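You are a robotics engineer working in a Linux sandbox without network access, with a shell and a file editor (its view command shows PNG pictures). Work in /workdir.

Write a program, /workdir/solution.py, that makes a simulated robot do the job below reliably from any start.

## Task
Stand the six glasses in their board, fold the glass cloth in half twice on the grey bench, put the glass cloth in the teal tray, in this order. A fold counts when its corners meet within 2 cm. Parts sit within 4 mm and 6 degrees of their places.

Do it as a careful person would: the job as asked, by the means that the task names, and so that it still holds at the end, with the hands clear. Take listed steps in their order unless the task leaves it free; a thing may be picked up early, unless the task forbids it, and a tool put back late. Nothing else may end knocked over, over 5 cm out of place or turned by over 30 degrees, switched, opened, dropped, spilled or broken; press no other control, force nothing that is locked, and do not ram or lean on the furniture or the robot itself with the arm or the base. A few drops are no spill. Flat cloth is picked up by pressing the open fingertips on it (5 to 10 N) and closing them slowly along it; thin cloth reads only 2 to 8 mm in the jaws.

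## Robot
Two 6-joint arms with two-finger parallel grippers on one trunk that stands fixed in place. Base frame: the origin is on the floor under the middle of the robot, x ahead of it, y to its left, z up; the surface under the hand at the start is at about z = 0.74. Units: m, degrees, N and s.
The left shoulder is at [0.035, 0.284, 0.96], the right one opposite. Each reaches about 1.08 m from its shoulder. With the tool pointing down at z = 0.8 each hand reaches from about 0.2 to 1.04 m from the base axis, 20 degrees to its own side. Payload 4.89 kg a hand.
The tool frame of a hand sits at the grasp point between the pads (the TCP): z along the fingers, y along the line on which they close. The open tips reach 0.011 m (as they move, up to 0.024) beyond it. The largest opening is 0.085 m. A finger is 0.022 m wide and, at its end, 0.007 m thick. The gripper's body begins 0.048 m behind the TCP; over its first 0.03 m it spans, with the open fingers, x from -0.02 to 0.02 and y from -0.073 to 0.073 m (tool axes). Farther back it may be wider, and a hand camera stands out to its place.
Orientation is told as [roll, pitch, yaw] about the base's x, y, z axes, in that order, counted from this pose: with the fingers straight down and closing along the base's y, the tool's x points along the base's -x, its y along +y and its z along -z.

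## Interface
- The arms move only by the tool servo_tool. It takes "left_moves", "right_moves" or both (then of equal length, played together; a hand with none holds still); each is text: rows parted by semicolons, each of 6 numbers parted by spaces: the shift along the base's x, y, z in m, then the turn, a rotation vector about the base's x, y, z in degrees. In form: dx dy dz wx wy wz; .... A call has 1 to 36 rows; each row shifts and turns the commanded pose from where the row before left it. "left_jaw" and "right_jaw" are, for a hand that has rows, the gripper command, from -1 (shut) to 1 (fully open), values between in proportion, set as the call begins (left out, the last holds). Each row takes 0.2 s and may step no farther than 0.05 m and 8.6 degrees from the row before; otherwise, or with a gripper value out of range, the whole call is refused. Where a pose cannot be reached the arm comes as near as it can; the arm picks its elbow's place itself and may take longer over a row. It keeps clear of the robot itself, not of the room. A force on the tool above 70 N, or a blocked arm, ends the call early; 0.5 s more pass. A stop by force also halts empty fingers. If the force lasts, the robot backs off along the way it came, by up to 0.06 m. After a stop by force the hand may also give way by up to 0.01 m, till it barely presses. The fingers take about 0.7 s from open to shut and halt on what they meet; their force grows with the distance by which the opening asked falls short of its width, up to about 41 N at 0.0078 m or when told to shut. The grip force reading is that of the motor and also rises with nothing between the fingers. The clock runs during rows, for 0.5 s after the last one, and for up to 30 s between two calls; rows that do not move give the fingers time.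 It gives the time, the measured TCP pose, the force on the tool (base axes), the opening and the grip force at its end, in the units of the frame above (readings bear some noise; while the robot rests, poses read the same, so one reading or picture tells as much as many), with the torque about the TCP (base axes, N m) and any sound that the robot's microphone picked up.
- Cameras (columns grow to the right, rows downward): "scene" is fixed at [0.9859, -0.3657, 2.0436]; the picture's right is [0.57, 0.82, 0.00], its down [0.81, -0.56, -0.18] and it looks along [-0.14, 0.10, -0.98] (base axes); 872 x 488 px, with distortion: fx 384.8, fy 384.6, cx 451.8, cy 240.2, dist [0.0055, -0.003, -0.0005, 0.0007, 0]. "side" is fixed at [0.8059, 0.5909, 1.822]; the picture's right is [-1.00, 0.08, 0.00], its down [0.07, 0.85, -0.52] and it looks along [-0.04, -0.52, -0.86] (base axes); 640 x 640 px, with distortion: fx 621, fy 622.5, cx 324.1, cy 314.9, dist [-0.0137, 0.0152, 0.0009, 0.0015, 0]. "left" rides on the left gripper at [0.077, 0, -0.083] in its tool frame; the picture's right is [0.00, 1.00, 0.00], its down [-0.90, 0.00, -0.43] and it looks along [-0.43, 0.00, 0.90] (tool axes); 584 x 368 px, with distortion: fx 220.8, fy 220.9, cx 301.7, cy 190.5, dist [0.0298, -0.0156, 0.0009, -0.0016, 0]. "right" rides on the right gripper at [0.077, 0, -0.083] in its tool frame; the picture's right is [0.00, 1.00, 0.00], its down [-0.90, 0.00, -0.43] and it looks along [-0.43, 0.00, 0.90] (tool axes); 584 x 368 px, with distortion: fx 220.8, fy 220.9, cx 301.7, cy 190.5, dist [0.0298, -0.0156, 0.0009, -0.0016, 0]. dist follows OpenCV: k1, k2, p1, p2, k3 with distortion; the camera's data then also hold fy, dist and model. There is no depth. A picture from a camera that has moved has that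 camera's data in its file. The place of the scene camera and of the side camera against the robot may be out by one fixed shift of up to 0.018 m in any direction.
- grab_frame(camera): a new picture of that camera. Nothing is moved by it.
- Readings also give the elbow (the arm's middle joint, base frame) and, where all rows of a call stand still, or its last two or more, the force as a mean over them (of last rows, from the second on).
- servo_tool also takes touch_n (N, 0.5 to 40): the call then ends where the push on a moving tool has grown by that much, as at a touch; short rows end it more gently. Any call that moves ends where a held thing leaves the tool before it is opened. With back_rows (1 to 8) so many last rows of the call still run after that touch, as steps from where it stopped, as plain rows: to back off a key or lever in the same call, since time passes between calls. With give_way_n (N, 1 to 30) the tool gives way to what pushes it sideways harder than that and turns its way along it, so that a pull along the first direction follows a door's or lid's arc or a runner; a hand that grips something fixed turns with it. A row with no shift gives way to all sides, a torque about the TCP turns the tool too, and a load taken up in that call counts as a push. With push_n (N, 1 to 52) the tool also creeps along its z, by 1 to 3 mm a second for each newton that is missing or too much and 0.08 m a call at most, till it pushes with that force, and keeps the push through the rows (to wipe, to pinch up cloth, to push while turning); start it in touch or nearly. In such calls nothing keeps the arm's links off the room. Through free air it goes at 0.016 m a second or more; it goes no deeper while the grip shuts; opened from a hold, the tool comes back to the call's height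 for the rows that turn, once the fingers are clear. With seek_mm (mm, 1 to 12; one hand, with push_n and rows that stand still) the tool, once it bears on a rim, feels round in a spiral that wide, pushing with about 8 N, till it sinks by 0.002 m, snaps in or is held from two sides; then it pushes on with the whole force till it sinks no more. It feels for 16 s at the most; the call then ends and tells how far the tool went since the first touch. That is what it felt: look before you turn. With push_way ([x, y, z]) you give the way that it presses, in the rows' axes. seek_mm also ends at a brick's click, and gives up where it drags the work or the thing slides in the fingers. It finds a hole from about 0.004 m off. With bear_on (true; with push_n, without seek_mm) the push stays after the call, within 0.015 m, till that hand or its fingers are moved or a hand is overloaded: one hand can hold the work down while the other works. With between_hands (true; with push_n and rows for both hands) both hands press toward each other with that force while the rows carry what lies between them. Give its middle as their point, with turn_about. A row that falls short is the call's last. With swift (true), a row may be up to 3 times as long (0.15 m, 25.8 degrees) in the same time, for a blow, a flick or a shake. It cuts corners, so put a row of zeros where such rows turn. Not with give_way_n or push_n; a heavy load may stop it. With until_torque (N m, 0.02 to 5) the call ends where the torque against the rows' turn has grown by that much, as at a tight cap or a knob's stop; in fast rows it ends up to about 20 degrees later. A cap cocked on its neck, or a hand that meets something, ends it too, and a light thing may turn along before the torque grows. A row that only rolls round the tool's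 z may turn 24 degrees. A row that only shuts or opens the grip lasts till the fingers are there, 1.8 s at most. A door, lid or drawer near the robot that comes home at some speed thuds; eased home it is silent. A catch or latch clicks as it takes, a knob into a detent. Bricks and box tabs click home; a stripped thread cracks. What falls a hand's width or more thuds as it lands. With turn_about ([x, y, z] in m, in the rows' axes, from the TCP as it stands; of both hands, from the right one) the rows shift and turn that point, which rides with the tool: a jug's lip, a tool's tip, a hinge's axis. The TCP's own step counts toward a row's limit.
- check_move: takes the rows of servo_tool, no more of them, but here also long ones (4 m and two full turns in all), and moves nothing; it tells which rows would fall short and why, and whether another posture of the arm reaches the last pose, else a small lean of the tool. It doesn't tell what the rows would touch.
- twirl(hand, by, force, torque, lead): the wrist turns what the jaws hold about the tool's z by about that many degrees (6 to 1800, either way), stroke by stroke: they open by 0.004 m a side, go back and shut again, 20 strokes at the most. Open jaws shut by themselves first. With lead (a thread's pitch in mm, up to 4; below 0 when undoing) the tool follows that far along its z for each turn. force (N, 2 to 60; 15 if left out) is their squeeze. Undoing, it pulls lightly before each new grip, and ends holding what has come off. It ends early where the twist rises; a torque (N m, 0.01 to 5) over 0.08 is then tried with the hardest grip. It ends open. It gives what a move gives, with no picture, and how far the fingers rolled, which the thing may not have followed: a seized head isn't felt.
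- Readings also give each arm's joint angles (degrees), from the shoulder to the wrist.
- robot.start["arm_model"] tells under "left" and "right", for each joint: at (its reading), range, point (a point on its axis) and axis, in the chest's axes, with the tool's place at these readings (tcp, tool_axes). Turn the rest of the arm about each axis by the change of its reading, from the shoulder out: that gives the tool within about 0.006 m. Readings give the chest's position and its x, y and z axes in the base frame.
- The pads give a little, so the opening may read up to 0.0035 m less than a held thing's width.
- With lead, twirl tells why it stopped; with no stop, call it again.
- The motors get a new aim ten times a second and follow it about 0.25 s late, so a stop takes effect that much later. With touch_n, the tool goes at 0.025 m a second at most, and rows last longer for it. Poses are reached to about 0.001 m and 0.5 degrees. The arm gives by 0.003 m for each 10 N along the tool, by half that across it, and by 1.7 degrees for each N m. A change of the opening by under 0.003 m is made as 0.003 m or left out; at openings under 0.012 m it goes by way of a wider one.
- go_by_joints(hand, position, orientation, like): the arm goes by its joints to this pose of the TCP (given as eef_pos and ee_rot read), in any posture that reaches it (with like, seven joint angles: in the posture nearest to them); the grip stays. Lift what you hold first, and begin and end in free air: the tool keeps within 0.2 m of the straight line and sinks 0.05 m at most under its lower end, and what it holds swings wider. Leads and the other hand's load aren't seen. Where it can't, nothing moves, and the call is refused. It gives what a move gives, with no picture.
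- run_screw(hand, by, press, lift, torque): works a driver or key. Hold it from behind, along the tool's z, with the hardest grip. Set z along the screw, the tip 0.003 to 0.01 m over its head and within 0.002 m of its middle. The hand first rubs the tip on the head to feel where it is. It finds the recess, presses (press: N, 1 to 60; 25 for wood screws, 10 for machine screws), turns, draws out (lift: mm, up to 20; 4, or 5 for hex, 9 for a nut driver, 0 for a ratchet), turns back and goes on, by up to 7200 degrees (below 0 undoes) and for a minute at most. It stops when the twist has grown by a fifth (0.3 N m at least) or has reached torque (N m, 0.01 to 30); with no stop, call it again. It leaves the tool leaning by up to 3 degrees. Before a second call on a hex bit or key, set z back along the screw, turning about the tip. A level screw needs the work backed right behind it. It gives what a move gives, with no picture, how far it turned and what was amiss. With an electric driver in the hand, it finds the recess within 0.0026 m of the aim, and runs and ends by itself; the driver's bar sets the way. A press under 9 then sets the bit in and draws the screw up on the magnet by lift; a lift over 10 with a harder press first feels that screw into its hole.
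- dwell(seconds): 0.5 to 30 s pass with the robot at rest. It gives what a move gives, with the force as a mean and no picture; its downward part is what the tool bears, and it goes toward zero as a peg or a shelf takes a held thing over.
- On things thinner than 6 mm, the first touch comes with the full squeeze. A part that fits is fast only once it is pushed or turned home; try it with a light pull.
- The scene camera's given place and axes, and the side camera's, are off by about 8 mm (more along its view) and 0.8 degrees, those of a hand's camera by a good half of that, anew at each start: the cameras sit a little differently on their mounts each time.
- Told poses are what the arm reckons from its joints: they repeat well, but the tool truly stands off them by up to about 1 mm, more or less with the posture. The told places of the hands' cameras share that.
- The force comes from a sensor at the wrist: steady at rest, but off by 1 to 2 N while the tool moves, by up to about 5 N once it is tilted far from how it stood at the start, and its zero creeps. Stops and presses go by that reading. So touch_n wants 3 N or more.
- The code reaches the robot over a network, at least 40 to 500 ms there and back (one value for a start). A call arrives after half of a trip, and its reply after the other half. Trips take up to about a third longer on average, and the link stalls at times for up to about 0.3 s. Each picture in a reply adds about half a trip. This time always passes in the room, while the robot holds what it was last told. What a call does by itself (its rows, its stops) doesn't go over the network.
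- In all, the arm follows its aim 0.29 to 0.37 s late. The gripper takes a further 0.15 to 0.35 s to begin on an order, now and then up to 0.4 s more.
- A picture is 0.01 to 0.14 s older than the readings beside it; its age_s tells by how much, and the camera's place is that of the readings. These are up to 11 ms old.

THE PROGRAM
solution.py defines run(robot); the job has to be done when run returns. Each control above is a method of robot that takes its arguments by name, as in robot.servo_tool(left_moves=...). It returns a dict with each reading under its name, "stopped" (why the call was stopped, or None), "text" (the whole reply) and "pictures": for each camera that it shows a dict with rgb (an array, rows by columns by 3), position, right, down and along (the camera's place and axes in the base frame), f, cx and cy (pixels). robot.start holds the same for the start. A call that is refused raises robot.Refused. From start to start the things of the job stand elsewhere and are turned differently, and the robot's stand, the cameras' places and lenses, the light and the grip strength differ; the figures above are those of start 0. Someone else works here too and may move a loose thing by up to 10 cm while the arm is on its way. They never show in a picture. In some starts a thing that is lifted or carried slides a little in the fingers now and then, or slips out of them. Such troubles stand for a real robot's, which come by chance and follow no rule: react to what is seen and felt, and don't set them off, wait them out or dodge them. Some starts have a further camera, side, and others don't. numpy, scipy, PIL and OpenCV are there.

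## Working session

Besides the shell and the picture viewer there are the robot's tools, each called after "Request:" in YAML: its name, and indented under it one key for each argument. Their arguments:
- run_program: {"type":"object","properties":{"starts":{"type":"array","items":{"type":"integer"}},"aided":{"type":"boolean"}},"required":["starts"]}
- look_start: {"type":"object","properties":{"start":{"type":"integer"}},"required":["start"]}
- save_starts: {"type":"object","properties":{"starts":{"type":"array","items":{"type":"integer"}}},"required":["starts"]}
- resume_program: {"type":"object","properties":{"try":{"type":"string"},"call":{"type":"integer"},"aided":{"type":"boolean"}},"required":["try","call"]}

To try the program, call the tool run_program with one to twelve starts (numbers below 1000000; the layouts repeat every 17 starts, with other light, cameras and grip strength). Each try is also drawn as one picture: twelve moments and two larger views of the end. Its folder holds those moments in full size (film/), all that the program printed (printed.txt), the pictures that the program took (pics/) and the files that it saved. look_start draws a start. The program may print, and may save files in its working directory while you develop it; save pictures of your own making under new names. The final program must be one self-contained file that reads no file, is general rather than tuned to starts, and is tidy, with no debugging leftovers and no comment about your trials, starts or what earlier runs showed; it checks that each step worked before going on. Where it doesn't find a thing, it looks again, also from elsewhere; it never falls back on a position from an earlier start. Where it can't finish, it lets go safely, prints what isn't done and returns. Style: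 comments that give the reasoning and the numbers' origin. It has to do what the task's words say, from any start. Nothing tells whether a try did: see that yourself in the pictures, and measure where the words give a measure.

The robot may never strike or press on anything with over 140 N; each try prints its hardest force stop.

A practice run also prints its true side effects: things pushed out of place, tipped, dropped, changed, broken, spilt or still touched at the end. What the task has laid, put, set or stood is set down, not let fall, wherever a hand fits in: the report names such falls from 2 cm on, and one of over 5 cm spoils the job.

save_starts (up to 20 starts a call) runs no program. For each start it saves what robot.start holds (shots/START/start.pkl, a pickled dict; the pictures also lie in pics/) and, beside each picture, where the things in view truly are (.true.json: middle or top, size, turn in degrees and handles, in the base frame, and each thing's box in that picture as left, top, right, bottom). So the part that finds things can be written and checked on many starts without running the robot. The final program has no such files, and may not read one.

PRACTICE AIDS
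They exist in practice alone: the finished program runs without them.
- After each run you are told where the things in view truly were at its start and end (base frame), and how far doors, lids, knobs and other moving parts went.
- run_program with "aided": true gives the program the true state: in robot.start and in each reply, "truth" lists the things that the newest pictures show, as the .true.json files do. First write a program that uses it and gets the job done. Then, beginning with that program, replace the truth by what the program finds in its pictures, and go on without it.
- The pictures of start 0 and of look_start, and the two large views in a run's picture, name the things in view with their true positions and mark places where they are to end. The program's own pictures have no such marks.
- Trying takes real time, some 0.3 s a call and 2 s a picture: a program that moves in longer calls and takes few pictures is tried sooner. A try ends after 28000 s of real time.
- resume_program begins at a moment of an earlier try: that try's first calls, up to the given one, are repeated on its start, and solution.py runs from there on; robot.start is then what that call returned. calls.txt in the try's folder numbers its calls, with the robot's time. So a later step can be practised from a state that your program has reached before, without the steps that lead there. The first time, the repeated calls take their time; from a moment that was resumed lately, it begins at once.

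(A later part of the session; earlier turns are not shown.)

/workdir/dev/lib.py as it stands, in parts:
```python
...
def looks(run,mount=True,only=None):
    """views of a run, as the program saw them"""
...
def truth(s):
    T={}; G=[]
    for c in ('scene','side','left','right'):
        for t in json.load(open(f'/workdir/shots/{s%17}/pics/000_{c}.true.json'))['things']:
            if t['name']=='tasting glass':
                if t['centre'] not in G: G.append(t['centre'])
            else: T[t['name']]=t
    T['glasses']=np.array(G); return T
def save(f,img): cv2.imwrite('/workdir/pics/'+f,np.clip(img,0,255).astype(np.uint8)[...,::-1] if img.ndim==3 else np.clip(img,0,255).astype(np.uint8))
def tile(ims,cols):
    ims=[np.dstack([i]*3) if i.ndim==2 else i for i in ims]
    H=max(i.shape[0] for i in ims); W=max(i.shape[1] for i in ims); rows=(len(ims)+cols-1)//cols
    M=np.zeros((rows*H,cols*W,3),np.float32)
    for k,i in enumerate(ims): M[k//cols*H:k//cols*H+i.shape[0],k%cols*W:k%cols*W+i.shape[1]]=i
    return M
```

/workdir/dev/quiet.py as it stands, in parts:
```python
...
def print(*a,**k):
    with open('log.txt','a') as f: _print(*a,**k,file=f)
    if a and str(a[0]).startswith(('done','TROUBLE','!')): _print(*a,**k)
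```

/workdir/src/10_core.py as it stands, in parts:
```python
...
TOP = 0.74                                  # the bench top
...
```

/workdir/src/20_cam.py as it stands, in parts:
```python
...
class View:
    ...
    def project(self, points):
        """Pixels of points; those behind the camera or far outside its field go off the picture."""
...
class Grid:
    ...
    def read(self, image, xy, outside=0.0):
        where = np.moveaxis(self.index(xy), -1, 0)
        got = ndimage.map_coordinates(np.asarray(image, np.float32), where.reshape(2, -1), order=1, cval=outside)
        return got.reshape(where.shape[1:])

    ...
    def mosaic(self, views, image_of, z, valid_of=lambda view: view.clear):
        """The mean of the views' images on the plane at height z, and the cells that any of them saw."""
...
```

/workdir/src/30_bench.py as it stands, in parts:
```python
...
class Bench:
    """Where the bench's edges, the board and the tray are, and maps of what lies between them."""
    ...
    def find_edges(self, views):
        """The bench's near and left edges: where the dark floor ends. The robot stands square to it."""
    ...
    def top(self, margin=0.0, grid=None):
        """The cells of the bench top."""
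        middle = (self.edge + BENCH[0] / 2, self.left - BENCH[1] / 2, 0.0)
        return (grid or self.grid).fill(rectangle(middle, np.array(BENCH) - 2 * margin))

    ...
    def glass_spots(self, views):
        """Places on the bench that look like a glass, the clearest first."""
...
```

```bash
cd /workdir; cat dev/t2.py; echo ----; cat dev/t1.py; echo ----; cat runs/039_start12/log.txt | head -70; cat dev/mock.py
```

```text
exec(open('/workdir/dev/lib.py').read())
def chroma(rgb):
    l=np.log(cv2.GaussianBlur(rgb,(0,0),0.8)+4); return np.dstack([(l[...,0]+l[...,1])/2-l[...,2],l[...,0]-l[...,1]])
fs=[]
for run,k in (('004_start13',3),('007_start6',3),('007_start2',13)):
    f=sorted(glob.glob(f'/workdir/runs/{run}/pics/*left.png')); fs.append(f[k])
fs.append('/workdir/shots/10/pics/000_left.png')
ims=[]
for f in fs:
    v=loadview(f); c=chroma(v.rgb); m=np.median(c[v.rgb.mean(2)>50],0); ims+=[v.rgb*1.2,128+(c[...,0]-m[0])*500]
print(fs); save('m.png',tile(ims,2))
----
exec(open('/workdir/dev/lib.py').read())
for s in range(17):
    T=truth(s); b=T['grey bench']; t=T['linen tray']; d=T['tasting board']; c=T['glass cloth']
    print(s,'bench x %.2f y %.2f..%.2f yaw %d'%(b['top'][0]-0.34,b['top'][1]-0.59,b['top'][1]+0.59,b['yaw']),'tray',t['top'][:2],t['yaw'],'board',d['centre'][:2],d['yaw'],'cloth',c['centre'][:2],'G x %.2f-%.2f y %.2f %.2f'%(T['glasses'][:,0].min(),T['glasses'][:,0].max(),T['glasses'][:,1].min(),T['glasses'][:,1].max()))
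def chroma(rgb):
    l=np.log(cv2.GaussianBlur(rgb,(0,0),0.8)+4); return np.dstack([(l[...,0]+l[...,1])/2-l[...,2],l[...,0]-l[...,1]])
for run in ('004_start13','035_start0','028_start0'):
  out={}
  for f in sorted(glob.glob(f'/workdir/runs/{run}/pics/*.png'))[-30::2]:
    v=loadview(f); 
    if v.name=='side': continue
    P=box_points((0.6,1.1),(-0.5,0.35),(TOP,TOP),0.005); px=v.project(P); ok=(px>2).all(1)&(px<v.size-2).all(1)
    c=v.sample(chroma(v.rgb),px[ok]); br=v.sample(v.rgb.mean(2),px[ok]); c=c[br>35]
    H,ex,ey=np.histogram2d(c[:,0],c[:,1],80,[[-.4,.4]]*2); H=ndimage.gaussian_filter(H,1.5); i,j=np.unravel_index(H.argmax(),H.shape)
    out.setdefault(v.name,[]).append('%.2f,%.2f,%d'%(ex[i]+.005,ey[j]+.005,np.median(br)))
  print(run,out)
----
rectangle 0.70
rectangle 0.92
calibrated right [ 0.7425 -0.5162 20.6271  0.0023  0.0037 -0.006  -0.0012  0.0166  0.0006] 0.8717948717948718
calibrated left [  0.8078   0.2623 -26.5767   0.0011  -0.0044  -0.0057  -0.0091  -0.0103  -0.0047] 0.9580078125
0.4350691391584978 0.4485641612565686 {'name': 'linen tray', 'top': [0.743, -0.516, 0.744], 'size': [0.224, 0.294], 'yaw': -69.0} 41.7
rectangle 0.76
  hole 0 0.20 3.7  hole 1 0.18 1.5  hole 2 0.21 4.0  hole 3 0.15 3.7  hole 4 0.23 5.3  hole 5 0.20 5.1  spot [0.694 0.002] 0.67  spot [ 0.582 -0.022] 0.33  spot [0.658 0.154] 1.00  spot [0.618 0.282] 1.00  spot [0.566 0.194] 0.74
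plan [0.6494 0.1646] 5 0 45.0 45.0
  rim [ 0.22 -1.85] 0.76
  rim [0.5556 0.2322] 0.63
  INHAND [0.2 0.3 0.3] 0
  board [-0.3504 -0.131 ] 0.86
  seat -0.6 True
plan [ 0.6983 -0.0016] 4 0 45.0 45.0
  rim [-0.1198 -3.5481] 0.81
  rim [0.2177 0.2333] 0.62
  INHAND [0.6 0.9 0.1] 0
  board [0.0607 1.1082] 0.88
  seat -0.2 True
plan [0.6054 0.2834] 3 0 20.0 20.0
  rim [-0.6555  0.0477] 0.76
  rim [ 0.1691 -0.1121] 0.75
  INHAND [ 2.3  0.7 -0.1] 0
  board [-0.1637  0.0007] 0.81
  seat -0.2 True
plan [0.558  0.2063] 2 0 20.0 20.0
  rim [ 0.1161 -0.3516] 0.76
  rim [ 0.0169 -0.1077] 0.70
  INHAND [1.5 0.8 0.2] 0
  board [0.1497 1.3369] 0.93
  seat -0.6 True
plan [ 0.582 -0.022] 1 0 20.0 20.0
  rim [  7.0451 -13.3436] 0.74
rectangle 0.53
  hole 0 0.19 4.4  hole 1 0.18 2.2  hole 2 0.96 2.2  hole 3 0.81 0.8  hole 4 0.70 2.5  hole 5 0.46 1.8  spot [ 0.582 -0.022] 0.62
plan [ 0.5887 -0.0327] 5 0 20.0 20.0
  rim [-0.1868 -2.4152] 0.78
  rim [ 0.0204 -0.505 ] 0.70
  INHAND [  1.3   1.  -17.1] 1
  board [-3.386   8.6268] 0.20
rectangle 0.55
  hole 0 0.19 4.3  hole 1 0.18 1.4  hole 2 0.95 2.0  hole 3 0.84 1.6  hole 4 0.68 2.3  hole 5 0.48 1.1  spot [ 0.586 -0.022] 0.25
plan [ 0.586 -0.022] 5 0 25.0 25.0
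  rim [  5.7141 -15.3748] 0.80
rectangle 0.55
  hole 0 0.19 4.5  hole 1 0.15 1.5  hole 2 0.95 2.0  hole 3 0.85 1.6  hole 4 0.66 2.3  hole 5 0.45 1.1  spot [ 0.586 -0.022] 0.50
plan [ 0.5909 -0.0334] 5 0 15.0 25.0
  rim [ 0.807  -3.8472] 0.73
  rim [-0.1005 -0.1478] 0.71
  INHAND [0.9 0.8 0.2] 0
  board [2.9152 8.5114] 0.24
rectangle 0.59
  hole 0 0.20 4.1  hole 1 0.19 2.1  hole 2 0.94 1.9  hole 3 0.86 1.6  hole 4 0.70 1.9  hole 5 0.49 3.1  spot [ 0.586 -0.022] 0.50
plan [ 0.5924 -0.0322] 5 0 120.0 120.0
  rim [-1.1681 -4.6139] 0.74
  rim [ 0.3174 -0.0394] 0.63
  INHAND [1.5 1.4 1.4] 2
  board [-0.9591  7.9811] 0.37
rectangle 0.57
  hole 0 0.20 4.9  hole 1 0.19 3.2  hole 2 0.94 1.7  hole 3 0.89 1.7  hole 4 0.64 2.1  hole 5 0.53 1.6  spot [ 0.586 -0.018] 0.29
plan [ 0.586 -0.018] 1 0 35.0 35.0
  rim [  7.0121 -18.2849] 0.68
rectangle 0.57
  hole 0 0.20 5.0  hole 1 0.19 1.6  hole 2 0.95 1.7  hole 3 0.89 1.4  hole 4 0.66 2.0  hole 5 0.50 1.8  spot [ 0.586 -0.018] 0.29
plan [ 0.586 -0.018] 5 0 35.0 35.0
  rim [  6.5234 -18.5052] 0.80
rectangle 0.58
  hole 0 0.22 4.8  hole 1 0.17 1.4  hole 2 0.94 1.7  hole 3 0.88 1.6  hole 4 0.60 2.0  hole 5 0.54 1.6  spot [ 0.586 -0.018] 0.33
plan [ 0.586 -0.018] 1 0 35.0 35.0
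  rim [  6.9375 -18.469 ] 0.79
"""dev: kinematic stand-in, to catch plain errors. usage: python3 dev/mock.py [start]"""
import sys,pickle,json,runpy,numpy as np
from scipy.spatial.transform import Rotation as R
sys.path.insert(0,'/workdir/dev')
s=int(sys.argv[1]) if len(sys.argv)>1 else 0
class Mock:
    class Refused(Exception): pass
    def __init__(m):
        m.start=pickle.load(open(f'/workdir/shots/{s}/start.pkl','rb')); T=[]
        for c in ('scene',): T+=json.load(open(f'/workdir/shots/{s}/pics/000_{c}.true.json'))['things']
        m.start['truth']=T; m.o=dict(m.start); m.o['stopped']=None; m.n=0
    def servo_tool(m,**k):
        o=dict(m.o); n=0
        for h in('left','right'):
            if h+'_moves' in k:
                rows=np.array([[float(v) for v in r.split()] for r in k[h+'_moves'].split(';')]); assert len(rows)<=36; n=len(rows)
                assert np.linalg.norm(rows[:,:3],axis=1).max()<=0.0501*(3 if k.get('swift') else 1) and np.linalg.norm(rows[:,3:],axis=1).max()<=8.6*(3 if k.get('swift') else 1),rows
                r=R.from_euler('xyz',o[h+'_ee_rot'],degrees=True)
                for w in rows[:,3:]: r=R.from_rotvec(w,degrees=True)*r
                o[h+'_eef_pos']=list(np.array(o[h+'_eef_pos'])+rows[:,:3].sum(0)); o[h+'_ee_rot']=list(r.as_euler('xyz',degrees=True))
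                if h+'_jaw' in k: o[h+'_grip_width']=max(0.002,(k[h+'_jaw']+1)/2*0.085)
        o['t']+=0.2*n+0.6; m.o=o; m.n+=1; assert m.n<3000; return o
    def dwell(m,seconds): m.o['t']+=seconds; return m.o
    def grab_frame(m,camera): return dict(pictures={camera:m.start['pictures'][camera]},truth=m.start['truth'],stopped=None,text='')
runpy.run_path('/workdir/solution.py')['run'](Mock())
```

```bash
cd /workdir; cat > /tmp/a.py <<'E'
exec(open('/workdir/dev/lib.py').read())
V=looks('039_start12')
print([(v.n,v.hand) for v in V][:40])
L=[v for v in V if v.hand=='left']
ims=[]
for v in L[6:9]:
    ims+=[v.rgb*1.2,128+v.yellow*500]
save('m.png',tile(ims,2))
print([ (t['centre']) for t in L[6].j['truth'] if t['name']=='tasting glass'])
E
python3 /tmp/a.py
```

```text
[(2, 'left'), (3, 'right'), (5, 'left'), (6, 'right'), (9, 'right'), (11, 'right'), (13, 'right'), (15, 'right'), (18, 'left'), (20, 'left'), (22, 'left'), (24, 'left'), (26, 'left'), (28, 'left'), (30, 'left'), (32, 'left'), (34, 'left'), (36, 'left'), (41, 'left'), (47, 'left'), (49, 'left'), (54, 'left'), (60, 'left'), (62, 'left'), (67, 'left'), (73, 'left'), (75, 'left'), (80, 'left'), (86, 'left'), (88, 'left'), (90, 'left'), (92, 'left'), (94, 'left'), (96, 'left'), (98, 'left'), (103, 'left'), (109, 'left'), (111, 'left'), (113, 'left'), (115, 'left')]
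[[0.522, 0.305, 0.77], [0.651, 0.163, 0.77], [0.59, -0.035, 0.77], [0.559, 0.206, 0.77], [0.699, -0.005, 0.77], [0.606, 0.283, 0.77]]
```

View /workdir/pics/m.png

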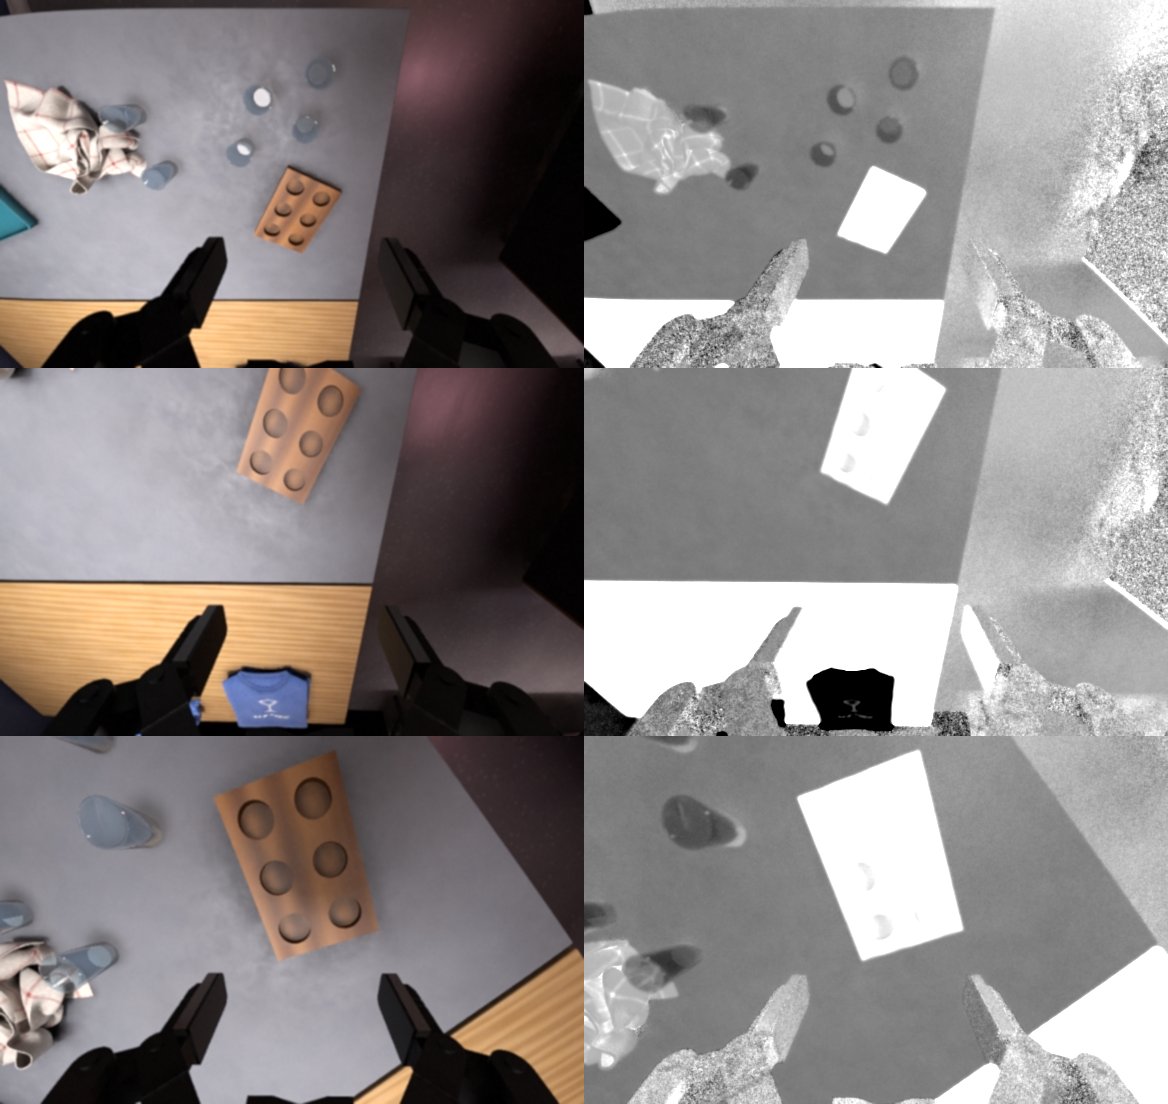

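```bash
cd /workdir; cat > /tmp/a.py <<'E'
exec(open('/workdir/dev/lib.py').read())
ims=[]
for run in sorted(glob.glob('runs/03[89]_*')):
    r=os.path.basename(run); 
    if not os.path.exists(run+'/looks.jsonl'): continue
    V=looks(r,only=range(0,31)); L=[v for v in V if v.hand=='left']
    ov=L[6:8]
    B=Bench(None,None); B.find_edges(V[:4]); T=truth(int(r.split('start')[1])); B.tray=np.array(T['linen tray']['top'])
    g=B.grid
    y,seen=g.mosaic(ov,lambda v:np.clip(v.yellow,-.3,.3),TOP+0.04)
    base=np.median(y[seen&B.top()])
    s=ndimage.gaussian_filter(np.clip(base-y,0,0.15)*B.top()*seen,2.5)
    print(r,'base %.3f'%base,[round(float(g.read(s,c)),3) for c in T['glasses']],[ (sp.round(2).tolist()) for sp in B.glass_spots(ov)])
    ims.append(s[30:220,130:380]*2500)
save('m.png',tile(ims,4))
E
python3 /tmp/a.py
```

```text
038_start1 base -0.007 [0.0, 0.112, 0.091, 0.0, 0.01, 0.0] [[0.59, 0.04], [0.76, 0.24], [0.55, 0.03], [0.79, 0.28], [0.65, 0.13]]
038_start1001 base -0.005 [0.108, 0.0, 0.0, 0.0, 0.004, 0.0] [[0.82, 0.34], [0.79, 0.31]]
038_start13 base 0.001 [0.053, 0.09, 0.103, 0.059, 0.0, 0.092] [[0.55, 0.23], [0.53, 0.31], [0.54, 0.15], [0.63, 0.19], [0.58, 0.4], [0.51, 0.2], [0.49, 0.29], [0.76, -0.17], [0.82, -0.18], [0.87, -0.19], [0.69, -0.16], [0.5, 0.12]]
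038_start16 base -0.006 [0.0, 0.0, 0.105, 0.11, 0.08, 0.125] [[0.66, -0.05], [0.88, 0.31], [0.7, 0.1], [0.76, 0.11], [0.63, -0.08], [0.65, 0.09], [0.91, 0.35], [0.69, -0.02], [0.78, -0.29]]
038_start5 base -0.004 [0.059, 0.1, 0.108, 0.112, 0.113, 0.0] [[0.55, 0.23], [0.57, 0.31], [0.67, 0.27], [0.81, 0.07], [0.59, 0.4], [0.64, 0.24], [0.83, 0.03], [0.59, 0.26], [0.74, -0.21], [0.61, 0.33]]
038_start8 base nan [nan, nan, nan, nan, nan, nan] []
039_start1 base 0.000 [0.048, 0.092, 0.035, 0.044, 0.055, 0.057] [[0.59, 0.03], [0.67, 0.14], [0.79, 0.35], [0.55, 0.38], [0.77, 0.24], [0.49, 0.26]]
039_start10 base 0.001 [0.052, 0.103, 0.057, 0.077, 0.088, 0.096] [[0.57, -0.04], [0.67, 0.09], [0.52, 0.05], [0.71, 0.27], [0.58, 0.27], [0.47, 0.27], [0.59, -0.08]]
039_start12 base 0.003 [0.03, 0.046, 0.074, 0.022, 0.106, 0.048] [[0.7, -0.0], [0.59, -0.03], [0.66, 0.15], [0.62, 0.28], [0.57, 0.19]]
039_start15 base 0.001 [0.051, 0.036, 0.042, 0.043, 0.045, 0.043] [[0.72, 0.29], [0.67, 0.19], [0.87, 0.46], [0.82, 0.33], [0.72, 0.52], [0.81, 0.54]]
039_start4 base 0.001 [0.03, 0.02, 0.084, 0.044, 0.053, 0.076] [[0.65, 0.04], [0.7, 0.12], [0.69, 0.31], [0.69, 0.41], [0.6, 0.19], [0.6, 0.31]]
039_start8 base -0.001 [0.085, 0.06, 0.07, 0.061, 0.053, 0.064] [[0.72, 0.06], [0.68, 0.14], [0.95, 0.31], [0.72, 0.35], [0.77, 0.2], [0.86, 0.32]]
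numpy/_core/fromnumeric.py:3860: RuntimeWarning: Mean of empty slice.
  return _methods._mean(a, axis=axis, dtype=dtype,
numpy/_core/_methods.py:144: RuntimeWarning: invalid value encountered in scalar divide
  ret = ret.dtype.type(ret / rcount)
<string>:30: RuntimeWarning: invalid value encountered in cast
```

View /workdir/pics/m.png

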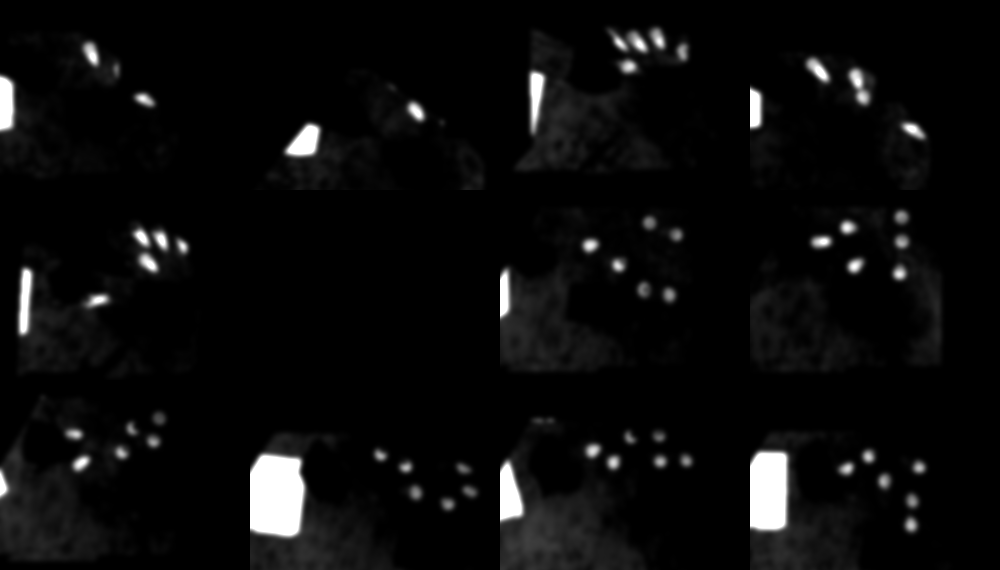

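```bash
cd /workdir; cat > /tmp/a.py <<'E'
exec(open('/workdir/dev/lib.py').read())
ims=[]
for r in ('039_start12','039_start10','039_start4','039_start15','039_start1','039_start8'):
    J=[json.loads(l) for l in open(f'runs/{r}/looks.jsonl')]
    # board looks: third of a stock triple
    ns=[J[i]['n'] for i in range(2,len(J)) if J[i]['opening']>0.08 and J[i-1]['opening']>0.08 and J[i-2]['opening']>0.08 and J[i-1]['tool'][2]>1.05 and J[i]['tool'][2]<1.05 and J[i]['n']>34]
    print(r,ns)
    v=looks(r,only=ns[-1:])[0]
    b=[t for t in v.j['truth'] if t['name']=='tasting board'][0]
    c=v.project(np.array(b['centre'])).astype(int)
    sl=(slice(max(0,c[1]-110),c[1]+110),slice(max(0,c[0]-130),c[0]+130))
    ims+=[v.rgb[sl]*1.3,(v.yellow[sl]+0.2)*250]
save('m.png',cv2.resize(tile(ims,4),None,fx=1.3,fy=1.3))
E
python3 /tmp/a.py
```

```text
039_start12 [92, 113, 123, 144, 165, 175, 185, 195, 205, 215, 225]
039_start10 [79, 89, 99, 154]
039_start4 [64]
039_start15 []Traceback (most recent call last):
  File "/tmp/a.py", line 8, in <module>
    v=looks(r,only=ns[-1:])[0]
      ~~~~~~~~~~~~~~~~~~~~~^^^
IndexError: list index out of range
```

View /workdir/pics/m.png

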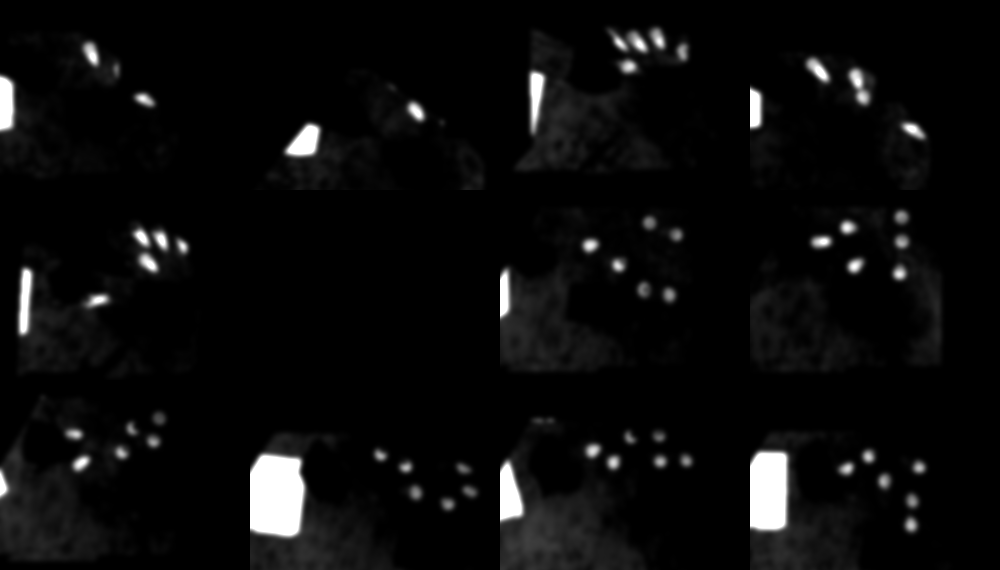

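```bash
cd /workdir; cat > /tmp/a.py <<'E'
exec(open('/workdir/dev/lib.py').read())
ims=[]
for r,n in (('039_start12',92),('039_start12',36),('039_start10',79),('039_start10',154),('039_start4',64),('039_start15',36),('039_start1',36),('039_start8',36)):
    J=[json.loads(l) for l in open(f'runs/{r}/looks.jsonl')]
    n=min((j['n'] for j in J),key=lambda k:abs(k-n)); n=32 if n==36 else n
    v=looks(r,only=[n])[0]
    b=[t for t in v.j['truth'] if t['name']=='tasting board'][0]
    c=v.project(np.array(b['centre'])).astype(int)
    sl=(slice(max(0,c[1]-110),c[1]+110),slice(max(0,c[0]-130),c[0]+130))
    ims+=[v.rgb[sl]*1.3,(v.yellow[sl]+0.2)*200]
save('m.png',cv2.resize(tile(ims,4),None,fx=1.2,fy=1.2))
E
python3 /tmp/a.py
```

```text
(no output)
```

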